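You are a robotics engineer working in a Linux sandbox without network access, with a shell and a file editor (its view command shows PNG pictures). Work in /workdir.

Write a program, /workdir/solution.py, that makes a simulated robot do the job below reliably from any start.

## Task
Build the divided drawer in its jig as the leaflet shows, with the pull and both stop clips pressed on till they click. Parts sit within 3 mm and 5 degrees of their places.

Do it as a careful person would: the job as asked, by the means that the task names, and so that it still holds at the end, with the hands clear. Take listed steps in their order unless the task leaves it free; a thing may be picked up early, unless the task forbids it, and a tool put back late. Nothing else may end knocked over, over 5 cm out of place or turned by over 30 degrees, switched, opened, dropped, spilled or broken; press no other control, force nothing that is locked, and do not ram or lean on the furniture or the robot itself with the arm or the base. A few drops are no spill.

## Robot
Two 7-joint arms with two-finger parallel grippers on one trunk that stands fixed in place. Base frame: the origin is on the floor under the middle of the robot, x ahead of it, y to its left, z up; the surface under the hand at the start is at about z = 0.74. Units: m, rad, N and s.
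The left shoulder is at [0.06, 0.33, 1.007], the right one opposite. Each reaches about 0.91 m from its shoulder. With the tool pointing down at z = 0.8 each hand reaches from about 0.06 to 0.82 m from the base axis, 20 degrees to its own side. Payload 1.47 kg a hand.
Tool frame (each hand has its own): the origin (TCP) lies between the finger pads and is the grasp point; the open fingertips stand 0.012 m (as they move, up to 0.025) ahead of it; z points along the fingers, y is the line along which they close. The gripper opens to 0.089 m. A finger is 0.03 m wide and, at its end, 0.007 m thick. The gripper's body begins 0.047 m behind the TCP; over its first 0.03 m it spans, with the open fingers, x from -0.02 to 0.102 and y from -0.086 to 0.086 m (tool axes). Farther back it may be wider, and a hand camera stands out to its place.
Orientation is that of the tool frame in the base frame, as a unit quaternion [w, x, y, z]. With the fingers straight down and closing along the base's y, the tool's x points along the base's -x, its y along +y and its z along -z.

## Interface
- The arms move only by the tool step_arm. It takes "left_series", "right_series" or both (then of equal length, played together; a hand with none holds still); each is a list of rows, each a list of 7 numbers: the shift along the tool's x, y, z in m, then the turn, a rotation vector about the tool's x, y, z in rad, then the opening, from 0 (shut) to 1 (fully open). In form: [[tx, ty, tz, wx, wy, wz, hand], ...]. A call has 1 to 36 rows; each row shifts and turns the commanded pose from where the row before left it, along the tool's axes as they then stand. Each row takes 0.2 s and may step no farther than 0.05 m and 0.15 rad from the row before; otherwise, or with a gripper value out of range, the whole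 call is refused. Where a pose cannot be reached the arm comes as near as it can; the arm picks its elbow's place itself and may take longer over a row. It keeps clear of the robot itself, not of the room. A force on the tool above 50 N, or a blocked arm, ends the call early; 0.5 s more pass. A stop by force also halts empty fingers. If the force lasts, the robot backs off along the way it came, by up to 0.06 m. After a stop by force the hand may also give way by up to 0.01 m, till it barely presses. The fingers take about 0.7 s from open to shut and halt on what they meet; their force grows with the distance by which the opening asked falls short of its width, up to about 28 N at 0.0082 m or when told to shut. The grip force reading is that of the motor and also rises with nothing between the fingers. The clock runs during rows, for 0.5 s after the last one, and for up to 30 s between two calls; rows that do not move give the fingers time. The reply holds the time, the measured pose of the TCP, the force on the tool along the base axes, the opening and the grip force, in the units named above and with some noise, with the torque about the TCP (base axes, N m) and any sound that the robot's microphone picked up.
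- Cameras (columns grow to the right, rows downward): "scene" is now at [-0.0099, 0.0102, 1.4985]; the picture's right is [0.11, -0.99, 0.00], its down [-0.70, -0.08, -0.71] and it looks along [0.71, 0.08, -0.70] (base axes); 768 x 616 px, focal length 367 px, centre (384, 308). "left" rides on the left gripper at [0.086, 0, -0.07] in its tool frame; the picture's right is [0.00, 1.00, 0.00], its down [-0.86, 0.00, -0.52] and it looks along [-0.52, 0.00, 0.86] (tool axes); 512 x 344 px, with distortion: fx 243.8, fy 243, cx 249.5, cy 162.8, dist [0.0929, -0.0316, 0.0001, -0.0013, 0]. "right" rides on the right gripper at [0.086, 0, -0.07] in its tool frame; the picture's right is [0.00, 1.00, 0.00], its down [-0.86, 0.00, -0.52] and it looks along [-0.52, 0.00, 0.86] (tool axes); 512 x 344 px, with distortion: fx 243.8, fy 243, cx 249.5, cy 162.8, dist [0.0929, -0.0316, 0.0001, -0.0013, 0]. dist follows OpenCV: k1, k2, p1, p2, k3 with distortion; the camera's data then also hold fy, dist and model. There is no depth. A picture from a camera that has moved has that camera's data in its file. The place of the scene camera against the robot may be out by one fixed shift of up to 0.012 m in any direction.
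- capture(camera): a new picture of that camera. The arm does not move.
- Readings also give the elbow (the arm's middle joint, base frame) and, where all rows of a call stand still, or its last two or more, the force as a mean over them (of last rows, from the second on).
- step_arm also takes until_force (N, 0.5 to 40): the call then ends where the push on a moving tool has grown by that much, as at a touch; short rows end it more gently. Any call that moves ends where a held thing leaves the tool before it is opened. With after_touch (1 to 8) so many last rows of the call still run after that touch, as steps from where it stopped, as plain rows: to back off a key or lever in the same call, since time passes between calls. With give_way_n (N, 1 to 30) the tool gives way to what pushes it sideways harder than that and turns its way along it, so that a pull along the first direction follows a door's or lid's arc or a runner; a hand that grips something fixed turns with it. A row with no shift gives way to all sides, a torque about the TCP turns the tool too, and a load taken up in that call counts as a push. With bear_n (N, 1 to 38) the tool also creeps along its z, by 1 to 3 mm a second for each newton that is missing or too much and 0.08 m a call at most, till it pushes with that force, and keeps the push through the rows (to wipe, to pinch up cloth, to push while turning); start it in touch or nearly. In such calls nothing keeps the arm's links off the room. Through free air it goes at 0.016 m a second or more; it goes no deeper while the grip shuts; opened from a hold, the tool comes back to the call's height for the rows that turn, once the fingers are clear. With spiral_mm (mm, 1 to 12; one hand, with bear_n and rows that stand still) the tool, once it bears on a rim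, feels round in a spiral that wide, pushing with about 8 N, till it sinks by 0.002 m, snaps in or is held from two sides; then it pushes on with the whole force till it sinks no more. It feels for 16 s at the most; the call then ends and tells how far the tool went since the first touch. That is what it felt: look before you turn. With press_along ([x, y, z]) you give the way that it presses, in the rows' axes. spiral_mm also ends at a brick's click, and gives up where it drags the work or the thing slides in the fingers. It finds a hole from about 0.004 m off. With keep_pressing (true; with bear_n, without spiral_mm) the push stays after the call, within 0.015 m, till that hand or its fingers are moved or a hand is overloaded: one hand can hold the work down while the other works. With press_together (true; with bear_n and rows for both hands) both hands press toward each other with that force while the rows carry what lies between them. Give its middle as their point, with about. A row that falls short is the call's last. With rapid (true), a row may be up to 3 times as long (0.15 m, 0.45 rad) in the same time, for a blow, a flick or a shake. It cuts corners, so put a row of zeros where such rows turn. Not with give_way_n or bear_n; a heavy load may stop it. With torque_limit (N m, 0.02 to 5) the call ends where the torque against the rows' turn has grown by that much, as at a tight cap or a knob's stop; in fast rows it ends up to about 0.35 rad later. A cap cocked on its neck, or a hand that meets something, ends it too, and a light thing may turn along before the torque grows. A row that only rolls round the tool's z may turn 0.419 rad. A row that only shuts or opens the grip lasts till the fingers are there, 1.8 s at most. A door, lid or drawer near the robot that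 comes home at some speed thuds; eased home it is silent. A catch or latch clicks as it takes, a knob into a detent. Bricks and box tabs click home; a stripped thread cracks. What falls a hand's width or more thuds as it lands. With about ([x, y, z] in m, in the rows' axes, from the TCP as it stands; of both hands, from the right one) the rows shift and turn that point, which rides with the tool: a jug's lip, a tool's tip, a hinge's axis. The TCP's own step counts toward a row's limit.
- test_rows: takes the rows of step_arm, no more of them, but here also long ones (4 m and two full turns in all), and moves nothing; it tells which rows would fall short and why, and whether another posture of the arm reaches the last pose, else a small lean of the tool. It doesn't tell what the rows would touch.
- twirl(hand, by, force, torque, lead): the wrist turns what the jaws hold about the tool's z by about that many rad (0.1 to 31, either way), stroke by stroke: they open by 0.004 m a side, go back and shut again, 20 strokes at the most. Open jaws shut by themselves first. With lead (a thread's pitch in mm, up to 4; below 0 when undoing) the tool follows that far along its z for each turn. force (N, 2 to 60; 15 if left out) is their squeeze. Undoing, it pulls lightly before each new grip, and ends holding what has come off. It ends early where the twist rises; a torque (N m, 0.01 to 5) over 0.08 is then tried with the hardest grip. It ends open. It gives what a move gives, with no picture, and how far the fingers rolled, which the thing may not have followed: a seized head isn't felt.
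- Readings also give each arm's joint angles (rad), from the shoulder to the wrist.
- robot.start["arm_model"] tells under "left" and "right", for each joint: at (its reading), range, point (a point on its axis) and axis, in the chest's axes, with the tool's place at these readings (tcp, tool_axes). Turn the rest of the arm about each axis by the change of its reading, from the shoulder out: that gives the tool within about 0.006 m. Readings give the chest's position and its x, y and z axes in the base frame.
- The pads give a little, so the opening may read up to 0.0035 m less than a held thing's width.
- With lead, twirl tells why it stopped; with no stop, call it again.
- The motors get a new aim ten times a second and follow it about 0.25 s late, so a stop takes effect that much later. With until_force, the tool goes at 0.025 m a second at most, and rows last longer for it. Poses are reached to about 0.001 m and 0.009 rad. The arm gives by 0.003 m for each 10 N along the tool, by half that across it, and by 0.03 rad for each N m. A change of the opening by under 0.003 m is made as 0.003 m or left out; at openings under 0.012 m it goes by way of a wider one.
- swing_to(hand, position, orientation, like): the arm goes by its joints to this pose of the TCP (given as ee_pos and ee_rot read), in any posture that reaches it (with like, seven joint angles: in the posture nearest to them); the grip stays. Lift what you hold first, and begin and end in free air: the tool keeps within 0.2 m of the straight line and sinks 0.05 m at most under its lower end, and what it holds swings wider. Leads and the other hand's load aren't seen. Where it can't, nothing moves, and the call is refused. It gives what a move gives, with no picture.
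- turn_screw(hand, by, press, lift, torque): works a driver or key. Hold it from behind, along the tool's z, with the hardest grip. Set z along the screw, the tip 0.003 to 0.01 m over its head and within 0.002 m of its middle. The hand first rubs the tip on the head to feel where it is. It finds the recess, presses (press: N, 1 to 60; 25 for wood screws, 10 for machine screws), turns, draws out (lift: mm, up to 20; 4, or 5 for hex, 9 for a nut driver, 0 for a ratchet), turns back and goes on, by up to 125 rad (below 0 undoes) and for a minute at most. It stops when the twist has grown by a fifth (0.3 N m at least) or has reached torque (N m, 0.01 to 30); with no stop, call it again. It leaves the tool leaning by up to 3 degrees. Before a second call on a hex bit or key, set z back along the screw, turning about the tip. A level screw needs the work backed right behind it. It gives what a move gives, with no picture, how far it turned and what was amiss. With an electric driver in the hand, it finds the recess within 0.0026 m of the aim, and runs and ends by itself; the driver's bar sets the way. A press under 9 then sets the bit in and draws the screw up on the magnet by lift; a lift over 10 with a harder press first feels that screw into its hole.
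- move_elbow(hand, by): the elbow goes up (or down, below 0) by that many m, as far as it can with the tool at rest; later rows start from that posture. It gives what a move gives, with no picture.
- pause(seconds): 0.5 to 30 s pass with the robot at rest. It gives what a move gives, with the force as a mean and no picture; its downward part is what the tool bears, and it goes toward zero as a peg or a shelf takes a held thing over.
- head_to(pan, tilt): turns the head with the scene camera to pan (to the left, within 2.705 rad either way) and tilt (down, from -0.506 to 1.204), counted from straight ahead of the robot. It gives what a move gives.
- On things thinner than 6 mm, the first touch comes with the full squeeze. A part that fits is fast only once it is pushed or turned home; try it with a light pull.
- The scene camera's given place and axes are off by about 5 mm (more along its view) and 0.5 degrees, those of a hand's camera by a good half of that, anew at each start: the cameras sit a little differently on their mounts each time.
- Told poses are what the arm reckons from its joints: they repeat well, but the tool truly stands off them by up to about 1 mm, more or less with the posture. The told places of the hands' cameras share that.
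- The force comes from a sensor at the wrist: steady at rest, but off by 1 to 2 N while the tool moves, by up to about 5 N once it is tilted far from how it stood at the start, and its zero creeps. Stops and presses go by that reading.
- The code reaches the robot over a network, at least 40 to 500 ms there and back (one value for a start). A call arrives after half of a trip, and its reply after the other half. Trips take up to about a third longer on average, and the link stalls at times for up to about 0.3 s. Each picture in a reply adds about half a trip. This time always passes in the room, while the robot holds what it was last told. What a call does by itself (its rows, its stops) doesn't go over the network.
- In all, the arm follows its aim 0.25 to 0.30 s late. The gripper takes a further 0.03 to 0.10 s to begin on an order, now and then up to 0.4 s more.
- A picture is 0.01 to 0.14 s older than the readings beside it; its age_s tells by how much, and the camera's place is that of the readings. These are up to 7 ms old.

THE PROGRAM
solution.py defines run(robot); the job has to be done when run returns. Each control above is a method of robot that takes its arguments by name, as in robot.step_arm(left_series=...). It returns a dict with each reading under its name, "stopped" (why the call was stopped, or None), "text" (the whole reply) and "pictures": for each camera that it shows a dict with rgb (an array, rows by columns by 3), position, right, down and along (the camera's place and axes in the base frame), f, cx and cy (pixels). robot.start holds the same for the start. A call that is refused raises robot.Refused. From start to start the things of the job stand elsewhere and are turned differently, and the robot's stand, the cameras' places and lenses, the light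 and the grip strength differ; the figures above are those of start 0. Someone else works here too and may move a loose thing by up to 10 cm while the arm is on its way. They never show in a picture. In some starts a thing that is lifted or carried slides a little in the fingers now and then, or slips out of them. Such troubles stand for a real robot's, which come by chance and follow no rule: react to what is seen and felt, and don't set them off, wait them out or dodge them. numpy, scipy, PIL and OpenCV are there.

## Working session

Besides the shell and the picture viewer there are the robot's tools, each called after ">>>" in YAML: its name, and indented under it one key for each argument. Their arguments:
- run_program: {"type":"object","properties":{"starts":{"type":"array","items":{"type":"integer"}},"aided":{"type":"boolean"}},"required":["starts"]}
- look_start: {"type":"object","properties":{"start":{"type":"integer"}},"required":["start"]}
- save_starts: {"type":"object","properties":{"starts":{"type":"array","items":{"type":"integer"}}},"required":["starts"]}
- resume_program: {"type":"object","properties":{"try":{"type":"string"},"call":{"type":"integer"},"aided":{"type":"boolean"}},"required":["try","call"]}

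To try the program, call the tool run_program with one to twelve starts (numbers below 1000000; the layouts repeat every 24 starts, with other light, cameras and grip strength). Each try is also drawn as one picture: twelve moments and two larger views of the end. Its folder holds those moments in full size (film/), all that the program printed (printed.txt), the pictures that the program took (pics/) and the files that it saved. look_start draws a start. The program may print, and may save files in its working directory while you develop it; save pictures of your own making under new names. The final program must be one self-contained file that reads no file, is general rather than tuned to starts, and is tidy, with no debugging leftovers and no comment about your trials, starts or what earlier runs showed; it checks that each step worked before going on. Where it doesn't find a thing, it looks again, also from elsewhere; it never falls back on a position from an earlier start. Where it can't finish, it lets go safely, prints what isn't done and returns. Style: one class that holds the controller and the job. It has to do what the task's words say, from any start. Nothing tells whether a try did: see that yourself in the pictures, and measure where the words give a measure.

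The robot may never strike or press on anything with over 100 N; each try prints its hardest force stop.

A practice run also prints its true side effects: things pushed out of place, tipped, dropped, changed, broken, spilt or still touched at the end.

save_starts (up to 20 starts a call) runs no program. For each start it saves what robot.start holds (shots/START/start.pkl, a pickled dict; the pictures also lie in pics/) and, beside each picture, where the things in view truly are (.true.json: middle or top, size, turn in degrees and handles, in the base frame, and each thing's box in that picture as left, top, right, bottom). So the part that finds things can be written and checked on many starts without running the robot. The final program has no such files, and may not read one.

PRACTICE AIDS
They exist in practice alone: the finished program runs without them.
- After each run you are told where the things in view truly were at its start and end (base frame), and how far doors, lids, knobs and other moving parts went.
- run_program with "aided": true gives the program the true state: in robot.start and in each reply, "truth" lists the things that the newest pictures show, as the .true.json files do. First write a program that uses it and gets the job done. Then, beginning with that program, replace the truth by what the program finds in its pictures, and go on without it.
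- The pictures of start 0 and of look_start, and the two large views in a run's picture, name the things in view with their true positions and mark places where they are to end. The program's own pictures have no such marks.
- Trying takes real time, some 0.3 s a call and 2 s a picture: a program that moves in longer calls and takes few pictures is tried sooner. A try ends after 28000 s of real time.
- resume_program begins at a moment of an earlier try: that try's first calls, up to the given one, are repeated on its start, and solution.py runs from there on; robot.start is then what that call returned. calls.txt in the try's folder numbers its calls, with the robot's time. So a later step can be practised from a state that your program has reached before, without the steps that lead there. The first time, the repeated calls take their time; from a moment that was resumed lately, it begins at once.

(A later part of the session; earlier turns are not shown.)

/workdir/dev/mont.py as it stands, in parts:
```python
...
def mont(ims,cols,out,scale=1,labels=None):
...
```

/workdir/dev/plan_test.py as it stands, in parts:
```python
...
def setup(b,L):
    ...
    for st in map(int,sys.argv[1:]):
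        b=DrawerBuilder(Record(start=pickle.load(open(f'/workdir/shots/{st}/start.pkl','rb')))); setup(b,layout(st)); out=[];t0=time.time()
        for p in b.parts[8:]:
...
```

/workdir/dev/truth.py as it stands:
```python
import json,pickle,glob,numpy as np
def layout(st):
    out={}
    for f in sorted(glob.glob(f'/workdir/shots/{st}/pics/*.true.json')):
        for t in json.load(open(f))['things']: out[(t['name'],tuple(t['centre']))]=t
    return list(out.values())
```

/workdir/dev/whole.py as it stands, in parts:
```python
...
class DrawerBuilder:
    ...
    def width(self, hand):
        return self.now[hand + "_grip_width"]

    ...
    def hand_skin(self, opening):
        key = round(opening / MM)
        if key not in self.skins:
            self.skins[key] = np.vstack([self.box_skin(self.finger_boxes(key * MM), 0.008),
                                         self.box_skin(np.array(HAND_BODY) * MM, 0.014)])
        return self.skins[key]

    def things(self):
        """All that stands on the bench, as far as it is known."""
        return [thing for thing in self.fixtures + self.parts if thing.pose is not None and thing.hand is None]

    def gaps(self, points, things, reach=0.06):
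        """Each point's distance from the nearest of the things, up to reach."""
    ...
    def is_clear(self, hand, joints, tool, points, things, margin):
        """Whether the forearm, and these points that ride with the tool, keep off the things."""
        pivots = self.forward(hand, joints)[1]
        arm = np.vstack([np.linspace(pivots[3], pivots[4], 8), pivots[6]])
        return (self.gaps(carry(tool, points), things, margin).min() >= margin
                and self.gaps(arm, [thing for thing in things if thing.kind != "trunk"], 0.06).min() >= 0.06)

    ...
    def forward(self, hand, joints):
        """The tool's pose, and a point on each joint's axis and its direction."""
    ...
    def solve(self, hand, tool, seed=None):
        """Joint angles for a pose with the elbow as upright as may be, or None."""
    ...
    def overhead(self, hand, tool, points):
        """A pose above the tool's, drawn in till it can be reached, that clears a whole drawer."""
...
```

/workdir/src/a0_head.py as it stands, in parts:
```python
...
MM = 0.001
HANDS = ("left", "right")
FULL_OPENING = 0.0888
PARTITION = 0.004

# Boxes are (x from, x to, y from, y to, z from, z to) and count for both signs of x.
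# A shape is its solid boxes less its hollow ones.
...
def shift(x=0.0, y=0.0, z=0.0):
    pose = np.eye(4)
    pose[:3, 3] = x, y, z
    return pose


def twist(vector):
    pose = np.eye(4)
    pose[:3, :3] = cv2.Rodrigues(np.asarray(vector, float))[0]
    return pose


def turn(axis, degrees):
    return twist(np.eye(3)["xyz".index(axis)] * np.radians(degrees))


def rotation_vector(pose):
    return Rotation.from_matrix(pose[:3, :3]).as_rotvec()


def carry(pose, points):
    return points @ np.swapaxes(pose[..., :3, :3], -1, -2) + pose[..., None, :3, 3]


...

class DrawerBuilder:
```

```bash
cd /workdir; cat > src/d_move.py <<'E'
    # ------------------------------------------------------------------ motion

    def held(self, hand):
        return next((part for part in self.parts if part.hand == hand), None)

    def load(self, hand):
        """Points on the hand and on what it holds, in the tool's frame."""
        part = self.held(hand)
        points = self.hand_skin(self.width(hand))
        return points if part is None else np.vstack([points, carry(part.grip, self.shapes[part.kind].skin)])

    def glide(self, hand, pose=None, opening=None, pace=0.015, rest=0, **options):
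        """Moves the tool in a straight line, then waits `rest` rows. Returns why it stopped early, if it did."""
        start = self.aim[hand]
        pose = start if pose is None else pose
        if opening is not None:
            self.opening[hand] = opening
        grip = min(self.opening[hand] / FULL_OPENING, 1.0)
        way, spin = (pose - start)[:3, 3], rotation_vector(inv(start) @ pose)
        count = max(1, int(np.ceil(max(norm(way) / pace, norm(spin) / 0.08) - 1e-6)))
        rows = [np.r_[way @ (start @ twist(spin * k / count))[:3, :3] / count, spin / count, grip].tolist()
                for k in range(count)] + [[0.0] * 6 + [grip]] * rest
        for first in range(0, len(rows), 36):
            self.now = self.robot.step_arm(**{hand + "_series": rows[first:first + 36]}, **options)
            if self.now["stopped"]:
                self.aim[hand] = self.tool(hand)
                return self.now["stopped"]
        self.aim[hand] = pose
        return None

    def lift(self, hand, height, **options):
        return self.glide(hand, shift(z=height) @ self.aim[hand], **options)

    def settle(self, hand, pose):
        """Brings the measured pose as near to this one as the arm's steps allow."""
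        self.glide(hand, pose, rest=2)
        for _ in range(3):
            tool = self.tool(hand)
            way = np.round(0.92 * (pose - tool)[:3, 3] / MM) * MM
            spin = np.round(0.92 * rotation_vector(pose @ inv(tool)) / TURN_STEP) * TURN_STEP
            if not (way.any() or spin.any()):
                break
            aim = twist(spin) @ self.aim[hand]
            aim[:3, 3] = self.aim[hand][:3, 3] + way
            self.glide(hand, aim, rest=2)

    def route(self, hand, start, end, points, things, splits=2):
        """Postures to swing through from one posture to another, clear of all things, or None."""
        path = np.linspace(start, end, int(np.abs(end - start).max() / 0.06) + 3)
        tools = np.array([self.forward(hand, joints)[0] for joints in path])
        places = tools[:, :3, 3]
        astray = norm(places - np.linspace(places[0], places[-1], len(path)), axis=1).max()
        margin = np.clip(min(self.gaps(carry(tool, points), things).min() for tool in tools[[0, -1]]) - 0.003, MM, 0.02)
        if astray < 0.15 and places[:, 2].min() > places[[0, -1], 2].min() - 0.035 and all(
                self.is_clear(hand, joints, tool, points, things, margin) for joints, tool in zip(path, tools)):
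            return [end]
        for up, back in ((0.03, 0), (0.08, 0.03), (0.08, 0.1), (0.16, 0.08), (0.16, 0.18)) if splits else ():
            middle = tools[len(path) // 2].copy()
            middle[:3, 3] = (places[0] + places[-1] + 2 * middle[:3, 3]) / 4 + [-back, 0, 0]
            middle[2, 3] = places[[0, -1], 2].max() + up
            between = self.solve(hand, middle, path[len(path) // 2])
            if between is not None and self.is_clear(hand, between, middle, points, things, 0.025):
                first = self.route(hand, start, between, points, things, splits - 1)
                second = first and self.route(hand, between, end, points, things, splits - 1)
                if second:
                    return first + second
        return None

    def swing(self, hand, pose, seed=None):
        """Takes the tool to a pose in free air, by the joints."""
        end = self.solve(hand, pose, seed)
        route = None if end is None else self.route(hand, self.joints(hand), end, self.load(hand), self.things())
        if route is None:
            raise Setback(f"the {hand} arm finds no free way")
        for joints in route:
            goal = pose if joints is end else self.forward(hand, joints)[0]
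            x, y, z, w = Rotation.from_matrix(goal[:3, :3]).as_quat().tolist()
            self.now = self.robot.swing_to(hand=hand, position=goal[:3, 3].tolist(), orientation=[w, x, y, z],
                                           like=joints.tolist())
            self.aim[hand] = self.tool(hand) if self.now["stopped"] else goal
            if self.now["stopped"]:
                raise Setback(f"the {hand} arm was stopped on its way")

    def rise(self, hand):
        top = self.overhead(hand, self.aim[hand], self.load(hand))
        if norm((top - self.aim[hand])[:3, 3]) > 0.004:
            self.glide(hand, top)

    def travel(self, hand, pose, seed=None, opening=None):
        """Up, across and down to a pose, with the other arm out of the way."""
        self.park(HANDS[hand == "left"])
        near = norm((pose - self.aim[hand])[:3, 3]) < 0.02 and norm(rotation_vector(inv(pose) @ self.aim[hand])) < 0.25
        if not near:
            self.rise(hand)
            self.swing(hand, self.overhead(hand, pose, self.load(hand)), seed)
        if self.glide(hand, pose, opening, rest=1):
            raise Setback(f"the {hand} arm was stopped on its way down")

    def park(self, hand):
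        """Draws an arm back beside its shoulder, out of the other's way and out of the head's view."""
        side = 1 if hand == "left" else -1
        pose = shift(*self.arms[hand].shoulder + [0.14, 0.22 * side, 0.045]) @ turn("z", 20 * side) @ turn("x", 180)
        if norm((pose - self.aim[hand])[:3, 3]) > 0.01:
            self.rise(hand)
            self.swing(hand, pose)

E
python3 - <<'E'
s=open('/workdir/src/a0_head.py').read()
s=s.replace("PARTITION = 0.004\n","PARTITION = 0.004\nTURN_STEP = np.radians(0.5)\n")
s=s.replace('''class DrawerBuilder:''','''class Setback(Exception):
    """A step did not work; the message says how."""


class DrawerBuilder:''')
open('/workdir/src/a0_head.py','w').write(s)
E
cat > dev/harness.py <<'E'
"""dev only: logs every call, keeps pictures, subclasses the builder"""
import sys,pickle,time,traceback,glob,os; sys.path.insert(0,'/workdir/dev')
import numpy as np, build, cv2
G=build.load(); globals().update({k:v for k,v in G.items() if not k.startswith('__')})
np.set_printoptions(precision=1,suppress=True,linewidth=200)
LOG=open('log.txt','a') if not os.getcwd().startswith('/workdir') or 'runs' in os.getcwd() else sys.stdout
def log(*a): print(*a,file=LOG,flush=True)
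class Spy:
    def __init__(s,robot):
        s.r=robot; s.Refused=robot.Refused; s.start=dict(robot.start); s.pics=[]; s.now=robot.start; s.truth=robot.start.get('truth'); s.n=0; s.tag=''
    def __getattr__(s,name):
        def call(**kw):
            s.n+=1
            try: r=getattr(s.r,name)(**kw)
            except s.Refused as e: log(s.n,name,'REFUSED',e); raise
            if r.get('pictures') and r.get('truth') is not None: s.truth=r['truth']
            if name=='capture':
                c=kw['camera']; p=dict(r['pictures'][c]); p.update(cam=c,tag=s.tag,n=s.n,truth=r.get('truth'),now={k:v for k,v in s.now.items() if k not in('pictures','text','truth','arm_model')})
                s.pics.append(p); log(s.n,'pic',len(s.pics)-1,c,s.tag)
            else:
                s.now=r; h=kw.get('hand') or ('left' if 'left_series' in kw else 'right')
                extra=[('STOP:touch' if 'as much as was asked' in l else l) for l in r['text'].split('\n') if l and not l.startswith(('left_','right_','time','chest','head','left joints','right joints'))]
                o={k:v for k,v in kw.items() if k not in('hand','left_series','right_series','position','orientation','like')}
                log(s.n,name[:5],h[0],len(kw.get(h+'_series',())),'t%.0f'%r['time'],np.array(r[h+'_ee_pos'])*1e3,'F',np.array(r.get(h+'_mean force',r[h+'_ft_force'])),'w%.1f'%(r[h+'_grip_width']*1e3),o or '',*extra)
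            return r
        return call
    def save(s): pickle.dump(dict(pics=s.pics,start={k:v for k,v in s.start.items() if k!='pictures'}),open('pics.pkl','wb'))
E
cat dev/mont.py; python3 - <<'E'
import sys; sys.path.insert(0,'/workdir/dev')
from mont import *
mont([Image.open(f'/workdir/shots/{i}/pics/000_scene.png').crop((84,100,768,480)) for i in range(24)],4,'/workdir/dev/a.png',0.66,[str(i) for i in range(24)])
E
```

```text
import sys,pickle,numpy as np
from PIL import Image,ImageDraw
def mont(ims,cols,out,scale=1,labels=None):
    w,h=ims[0].size; w=int(w*scale);h=int(h*scale)
    W=Image.new('RGB',(w*cols,h*((len(ims)+cols-1)//cols)))
    for i,im in enumerate(ims):
        im=im.resize((w,h),Image.LANCZOS)
        if labels: ImageDraw.Draw(im).text((3,3),str(labels[i]),fill=(255,0,255))
        W.paste(im,(w*(i%cols),h*(i//cols)))
    W.save(out)
```

View /workdir/dev/a.png

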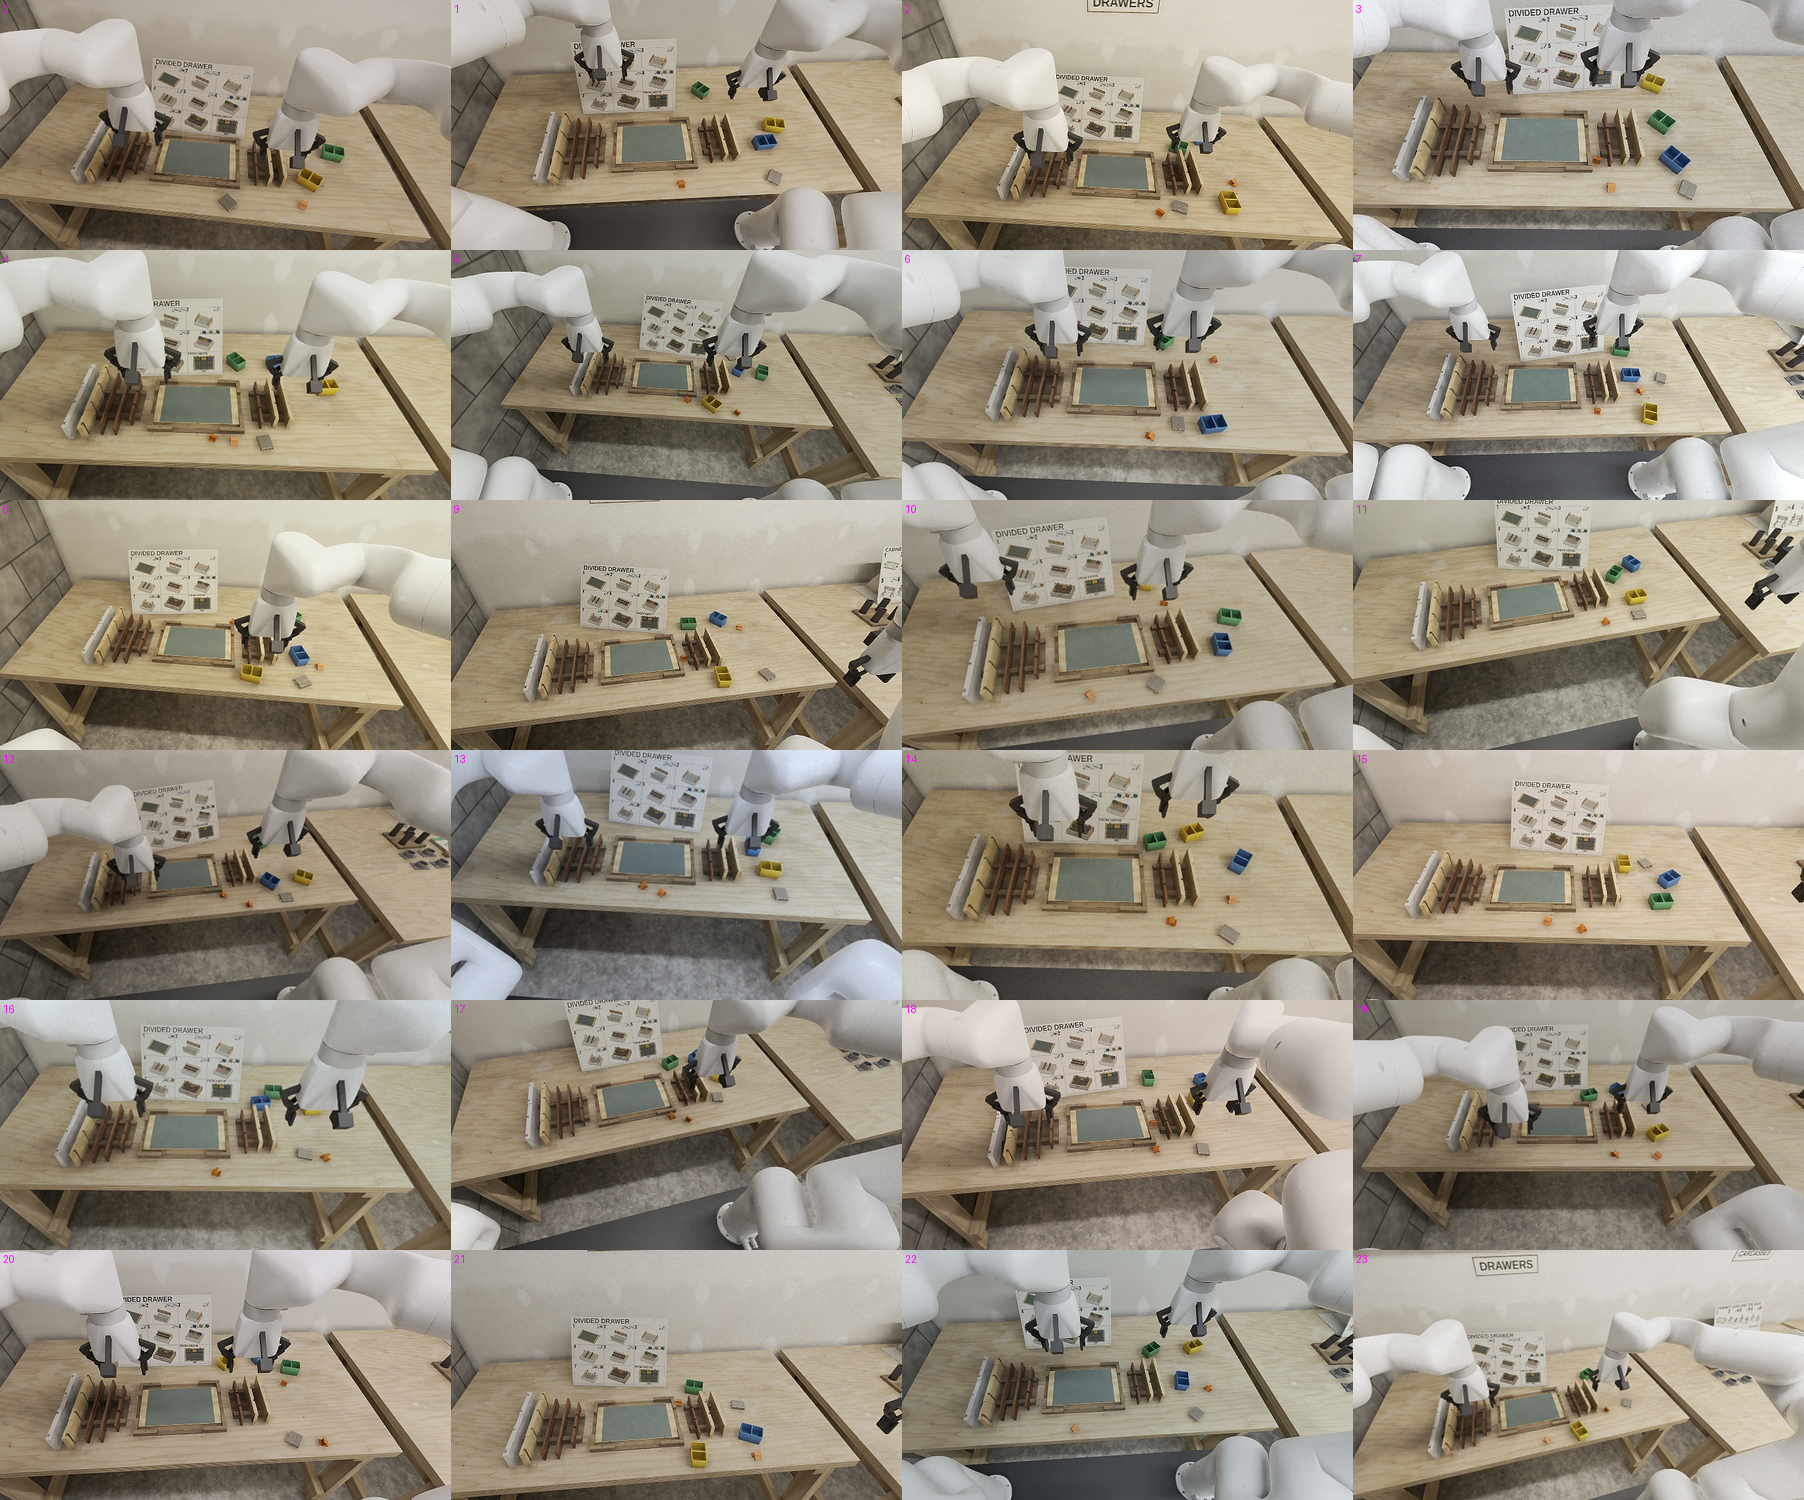

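```bash
cd /workdir; python3 - <<'E'
import pickle,numpy as np
for i in range(28):
    s=pickle.load(open(f'shots/{i}/start.pkl','rb'))
    print(i,np.round(s['left_ee_pos'],2),np.round(s['left_ee_rot'],1),np.round(s['right_ee_pos'],2),np.round(s['right_ee_rot'],1),s['head pan, tilt'],np.round(s['left_joint angles'],1)[[2,6]],np.round(s['right_joint angles'],1)[[2,6]])
E
cat > dev/survey_run.py <<'E'
import sys; sys.path.insert(0,'/workdir/dev')
from harness import *
import plan_test as PT
def which(robot):
    for st in range(24):
        s=pickle.load(open(f'/workdir/shots/{st}/start.pkl','rb'))
        if np.allclose(s['left_ee_pos'],robot.start['left_ee_pos'],atol=2e-4) and np.allclose(s['right_ee_pos'],robot.start['right_ee_pos'],atol=2e-4): return st
    b=[t for t in robot.start['truth']]
    return max(range(24),key=lambda st:sum(any(t['name']==u['name'] and norm(np.subtract(t['centre'],u['centre']))<.002 for u in PT.layout(st)) for t in b))
def run(robot):
    R=Spy(robot); b=DrawerBuilder(R); st=which(robot); log('layout',st)
    PT.setup(b,PT.layout(st)); J=b.jig.pose
    lf=[t for t in b.fixtures if t.kind=='leaflet'][0]; lf.pose=shift(x=-.01)@lf.pose
    def cap(c,tag): R.tag=tag; R.capture(camera=c)
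    def view(h,target,az,lean,dist,tag,opening=None,roll=0):
        # camera looks at target
        for l in (lean,lean+10,lean+20,lean+30):
            T=turn('z',az)@turn('y',-l)@turn('x',180)@turn('z',roll)
            along=T[:3,:3]@[-.5168,0,.8561]
            T[:3,3]=np.array(target)-dist*along-T[:3,:3]@[.086,0,-.07]
            if b.solve(h,T) is not None and b.is_clear(h,b.solve(h,T),T,b.load(h),b.things(),.02):
                try: b.travel(h,T)
                except (Setback,R.Refused) as e: log('FAIL',tag,e); return
                b.glide(h,rest=1); cap(h,tag); return True
        log('no view',tag)
    try:
        for h in HANDS: b.park(h)
        b.now=R.head_to(pan=-0.1,tilt=0.85); cap('scene','parked')
        for h,sg in(('left',1),('right',-1)):
            c=J[:3,3]+[0,0,.0137]; d=c-b.arms[h].shoulder; az=np.degrees(np.arctan2(d[1],d[0]))
            view(h,c,0,31,.26,'felt0')
            for w in(.05,.02): b.glide(h,opening=w,rest=2); cap(h,'w%d'%(w*1e3))
            b.glide(h,opening=FULL_OPENING,rest=2)
            view(h,c,-sg*70,20,.24,'felt1')
            view(h,c,sg*45,35,.24,'felt2')
            view(h,c+[-.03,0,0],az,0,.24,'felt3')
            view(h,c,az,55,.26,'felt4')
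            view(h,c+[0,sg*.30,.03],0,31,.27,'rack')
        for dx,dy in((-.12,-.15),(-.08,-.45),(.2,-.45),(.2,-.25)):
            c=J[:3,3]+[dx,dy,0]; d=c-b.arms['right'].shoulder
            view('right',c,np.degrees(np.arctan2(d[1],d[0])),31,.33,'loose')
    except Exception: log(traceback.format_exc()); print('ERR')
    R.save()
E
cat > solution.py <<'E'
import sys; sys.path.insert(0,'/workdir/dev')
from survey_run import run
E
```

```text
0 [0.41 0.21 1.05] [0. 0. 1. 0.] [ 0.43 -0.16  1.01] [0. 0. 1. 0.] [0.11, 0.78] [-0.3 -2.7] [-0.9 -2.4]
1 [0.49 0.12 1.04] [0. 0. 1. 0.] [ 0.43 -0.32  1.  ] [0. 0. 1. 0.] [-0.04, 1.011] [ 0.1 -2.7] [-0.9 -2.6]
2 [0.43 0.16 1.05] [ 0.  0.  1. -0.] [ 0.56 -0.24  0.99] [0. 0. 1. 0.] [0.059, 0.702] [-0.2 -2.7] [ 1.6 -2.5]
3 [0.47 0.16 0.98] [0. 0. 1. 0.] [ 0.44 -0.15  1.05] [0. 0. 1. 0.] [0.005, 0.972] [-0.2 -2.7] [-0.9 -2.4]
4 [0.44 0.14 1.06] [-0. -0.  1. -0.] [ 0.48 -0.23  1.01] [0. 0. 1. 0.] [0.033, 0.812] [-0.3 -2.6] [-1.2 -2.4]
5 [0.47 0.24 1.03] [ 0. -0.  1. -0.] [ 0.42 -0.2   1.09] [ 0.  0.  1. -0.] [0.072, 0.888] [-0.9 -2.7] [-0.8 -2.4]
6 [0.44 0.13 1.01] [ 0. -0.  1.  0.] [ 0.43 -0.17  1.05] [0. 0. 1. 0.] [0.038, 0.941] [-0.2 -2.6] [-0.9 -2.4]
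7 [0.47 0.23 0.99] [0. 0. 1. 0.] [ 0.42 -0.19  1.04] [0. 0. 1. 0.] [-0.026, 0.988] [-1.1 -2.6] [-0.9 -2.4]
8 [0.34 0.62 1.02] [ 0.  0.  1. -0.] [ 0.44 -0.13  1.04] [0. 0. 1. 0.] [0.086, 0.789] [-0.1  2.4] [-0.5 -2.6]
9 [0.48 0.63 1.  ] [0. 0. 1. 0.] [ 0.32 -0.64  0.99] [ 0.  0.  1. -0.] [-0.136, 0.717] [-0.3  2.5] [-0.1  2.3]
10 [0.46 0.2  1.06] [0. 0. 1. 0.] [ 0.42 -0.2   1.04] [0. 0. 1. 0.] [-0.133, 0.958] [-0.8 -2.6] [-0.8 -2.4]
11 [0.5  0.61 1.  ] [0. 0. 1. 0.] [ 0.3  -0.65  1.03] [ 0. -0.  1.  0.] [-0.201, 0.93] [-0.3  2.5] [-0.4  2.3]
12 [0.45 0.12 0.98] [-0.  0.  1.  0.] [ 0.43 -0.28  1.07] [0. 0. 1. 0.] [-0.113, 0.887] [-0.1 -2.6] [-0.9 -2.4]
13 [0.53 0.25 0.98] [ 0. -0.  1. -0.] [ 0.54 -0.22  0.99] [0. 0. 1. 0.] [0.051, 0.901] [ 1.8 -2.4] [ 1.3 -2.7]
14 [0.38 0.1  1.06] [0. 0. 1. 0.] [ 0.43 -0.18  1.08] [0. 0. 1. 0.] [0.023, 1.004] [-0.2 -2.5] [-0.8 -2.4]
15 [0.33 0.62 1.06] [0. 0. 1. 0.] [ 0.37 -0.58  1.08] [0. 0. 1. 0.] [0.024, 0.796] [-0.3  2.4] [-0.1  2.5]
16 [0.42 0.2  1.09] [0. 0. 1. 0.] [ 0.4  -0.23  1.08] [0. 0. 1. 0.] [0.024, 0.84] [-0.6 -2.6] [-0.8 -2.4]
17 [0.41 0.53 1.08] [0. 0. 1. 0.] [ 0.43 -0.32  1.  ] [0. 0. 1. 0.] [-0.25, 0.979] [0.5 2.5] [-0.9 -2.6]
18 [0.45 0.12 1.03] [0. 0. 1. 0.] [ 0.46 -0.38  1.01] [0. 0. 1. 0.] [-0.112, 0.873] [-0.2 -2.6] [0.8 2.8]
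19 [0.45 0.12 0.99] [0. 0. 1. 0.] [ 0.52 -0.26  1.  ] [0. 0. 1. 0.] [0.003, 0.855] [-0.  -2.6] [ 1.7 -2.7]
20 [0.44 0.15 1.07] [0. 0. 1. 0.] [ 0.43 -0.16  1.07] [0. 0. 1. 0.] [-0.054, 0.838] [-0.2 -2.7] [-0.9 -2.4]
21 [0.47 0.65 1.  ] [0. 0. 1. 0.] [ 0.33 -0.63  1.05] [0. 0. 1. 0.] [-0.093, 0.712] [-0.1  2.5] [-0.1  2.3]
22 [0.39 0.06 1.07] [ 0.  0.  1. -0.] [ 0.45 -0.29  1.04] [0. 0. 1. 0.] [-0.058, 0.993] [ 0.  -2.5] [-0.8 -2.7]
23 [0.45 0.12 1.02] [0. 0. 1. 0.] [ 0.47 -0.36  0.98] [0. 0. 1. 0.] [-0.248, 0.759] [-0.2 -2.6] [-1.1 -2.7]
24 [0.43 0.18 1.03] [0. 0. 1. 0.] [ 0.43 -0.16  1.05] [0. 0. 1. 0.] [0.117, 0.925] [-0.3 -2.7] [-0.9 -2.4]
25 [0.46 0.06 1.01] [0. 0. 1. 0.] [ 0.39 -0.25  1.06] [0. 0. 1. 0.] [-0.056, 1.009] [ 0.1 -2.5] [-0.7 -2.4]
26 [0.44 0.13 1.02] [-0.  0.  1.  0.] [ 0.33 -0.62  1.02] [0. 0. 1. 0.] [-0.089, 0.754] [-0.3 -2.6] [-0.6  2.5]
27 [0.48 0.24 0.99] [0. 0. 1. 0.] [ 0.41 -0.21  1.06] [-0.  0.  1.  0.] [-0.002, 1.124] [-1.2 -2.5] [-0.8 -2.4]
```

>>> run_program:
  starts: [1,9]
  aided: true

```text
start 1: the program ran to its end; ended at 118 s after 73 calls; force stops 0; side effects: none; picture: runs/012_start1/film.png
truly, at the start (base frame, m): drawer front middle [0.4, 0.395, 0.778], turned 0.0 degrees; drawer back middle [0.4, 0.345, 0.778], turned 0.0 degrees; drawer side middle [0.41, -0.288, 0.774], turned 0.0 degrees; short divider middle [0.405, 0.202, 0.765], turned 0.0 degrees; long divider middle [0.4, 0.295, 0.765], turned 0.0 degrees; drawer side middle [0.41, -0.335, 0.774], turned 0.0 degrees; short divider middle [0.405, -0.242, 0.765], turned 0.0 degrees; long divider middle [0.4, 0.248, 0.765], turned 0.0 degrees; drawer bin middle [0.685, -0.263, 0.762], turned 40.0 degrees; drawer bin middle [0.463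, -0.533, 0.762], turned 75.0 degrees; drawer bin middle [0.382, -0.467, 0.762], turned 94.0 degrees; stop clip middle [0.232, -0.114, 0.75], turned 96.0 degrees; stop clip middle [0.689, -0.428, 0.75], turned 151.0 degrees; edge pull middle [0.24, -0.463, 0.747], turned 143.0 degrees; drawer leaflet middle [0.681, 0.079, 0.873], turned -90.0 degrees; drawer bottom middle [0.41, -0.02, 0.747], turned -90.0 degrees
truly, at the end (base frame, m): drawer front middle [0.4, 0.395, 0.778], turned 0.0 degrees; drawer back middle [0.4, 0.345, 0.778], turned 0.0 degrees; drawer side middle [0.41, -0.288, 0.774], turned 0.0 degrees; short divider middle [0.405, 0.202, 0.765], turned 0.0 degrees; long divider middle [0.4, 0.295, 0.765], turned 0.0 degrees; drawer side middle [0.41, -0.335, 0.774], turned 0.0 degrees; short divider middle [0.405, -0.242, 0.765], turned 0.0 degrees; long divider middle [0.4, 0.248, 0.765], turned 0.0 degrees; drawer bin middle [0.685, -0.263, 0.762], turned 40.0 degrees; drawer bin middle [0.463, -0.533, 0.762], turned 75.0 degrees; drawer bin middle [0.382, -0.467, 0.762], turned 94.0 degrees; stop clip middle [0.232, -0.114, 0.75], turned 96.0 degrees; stop clip middle [0.689, -0.428, 0.75], turned 151.0 degrees; edge pull middle [0.24, -0.463, 0.747], turned 143.0 degrees; drawer bottom middle [0.41, -0.02, 0.747], turned -90.0 degrees; drawer leaflet middle [0.681, 0.079, 0.873], turned -90.0 degrees

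start 9: the program ran to its end; ended at 105 s after 77 calls; force stops 0; side effects: none; picture: runs/012_start9/film.png
truly, at the start (base frame, m): drawer front middle [0.7, 0.345, 0.778], turned 0.0 degrees; drawer back middle [0.7, 0.295, 0.778], turned 0.0 degrees; drawer side middle [0.71, -0.338, 0.774], turned 0.0 degrees; short divider middle [0.705, 0.152, 0.765], turned 0.0 degrees; long divider middle [0.7, 0.245, 0.765], turned 0.0 degrees; drawer side middle [0.71, -0.385, 0.774], turned 0.0 degrees; short divider middle [0.705, -0.292, 0.765], turned 0.0 degrees; long divider middle [0.7, 0.198, 0.765], turned 0.0 degrees; drawer bin middle [0.893, -0.326, 0.762], turned 84.0 degrees; drawer bin middle [0.55, -0.373, 0.762], turned 175.0 degrees; drawer bin middle [0.908, -0.484, 0.762], turned -143.0 degrees; stop clip middle [0.845, -0.572, 0.75], turned -106.0 degrees; stop clip middle [0.683, -0.253, 0.75], turned 79.0 degrees; edge pull middle [0.55, -0.56, 0.747], turned -161.0 degrees
truly, at the end (base frame, m): drawer front middle [0.7, 0.345, 0.778], turned 0.0 degrees; drawer back middle [0.7, 0.295, 0.778], turned 0.0 degrees; drawer side middle [0.71, -0.338, 0.774], turned 0.0 degrees; short divider middle [0.705, 0.152, 0.765], turned 0.0 degrees; long divider middle [0.7, 0.245, 0.765], turned 0.0 degrees; drawer side middle [0.71, -0.385, 0.774], turned 0.0 degrees; short divider middle [0.705, -0.292, 0.765], turned 0.0 degrees; long divider middle [0.7, 0.198, 0.765], turned 0.0 degrees; drawer bin middle [0.893, -0.326, 0.762], turned 84.0 degrees; drawer bin middle [0.55, -0.373, 0.762], turned 175.0 degrees; drawer bin middle [0.908, -0.484, 0.762], turned -143.0 degrees; stop clip middle [0.845, -0.572,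 0.75], turned -106.0 degrees; stop clip middle [0.683, -0.253, 0.75], turned 79.0 degrees; edge pull middle [0.55, -0.56, 0.747], turned -161.0 degrees; drawer leaflet middle [1.005, -0.027, 0.873], turned -106.0 degrees; drawer bottom middle [0.71, -0.07, 0.747], turned -90.0 degrees
```

```bash
cd /workdir; ls runs/012_start9; grep -E 'FAIL|no view|REFUSED|Error|STOP|stopped' runs/012_*/log.txt; cat > dev/m.py <<'E'
import sys,glob; sys.path.insert(0,'/workdir/dev')
from mont import *
r=sys.argv[1].split(':')
d=sorted(glob.glob('/workdir/runs/%03d_%s'%(int(r[0]),'start'+r[1] if len(r)>1 else '*')))[0]
p=pickle.load(open(d+'/pics.pkl','rb'))
if isinstance(p,dict): p=p['pics']
def parse(s):
    o=[]
    for a in s.split(','):
        if '-' in a[1:]: x,y=a.split('-'); o+=range(int(x),min(int(y)+1,len(p)))
        else: o.append(int(a))
    return o
idx=parse(sys.argv[2]) if len(sys.argv)>2 and sys.argv[2]!='all' else range(len(p))
cols=int(sys.argv[3]) if len(sys.argv)>3 else 3
sc=float(sys.argv[4]) if len(sys.argv)>4 else 1
mont([Image.fromarray(p[i]['rgb']).resize((512,344)) if p[i]['cam']=='scene' else Image.fromarray(p[i]['rgb']) for i in idx],cols,'/workdir/dev/a.png',sc,[f'{i} '+p[i]['tag'] for i in idx])
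print(len(p))
E
python3 dev/m.py 12:9 all 5 0.7; tail -12 runs/012_start9/log.txt
```

```text
calls.txt
film
film.png
log.txt
pics
pics.pkl
printed.txt
solution.py
runs/012_start1/log.txt:no view felt4
runs/012_start1/log.txt:no view felt4
runs/012_start9/log.txt:no view felt2
20
66 swing r 0 t94 [ 594.9 -510.   965.9] F [ 0.7  1.  -0.3] w88.8 
67 step_ r 2 t95 [ 595.1 -508.5  966.1] F [ 1.   1.  -0.4] w88.8 
68 step_ r 2 t96 [ 595.1 -508.5  966. ] F [ 1.   1.  -0.4] w88.8 
69 pic 17 right loose
70 swing r 0 t98 [ 836.2 -503.6  955.5] F [ 1.2  1.6 -0.7] w88.8 
71 step_ r 2 t100 [ 835.9 -503.6  956. ] F [ 1.3  1.6 -0.7] w88.8 
72 step_ r 2 t101 [ 835.9 -503.6  955.9] F [ 1.3  1.6 -0.7] w88.8 
73 pic 18 right loose
74 swing r 0 t102 [ 873.2 -320.4  966.4] F [ 0.7  1.1 -0.3] w88.8 
75 step_ r 2 t104 [ 872.8 -320.3  965.7] F [ 0.8  1.1 -0.6] w88.8 
76 step_ r 2 t105 [ 872.8 -320.3  965.8] F [ 0.8  1.1 -0.6] w88.8 
77 pic 19 right loose
```

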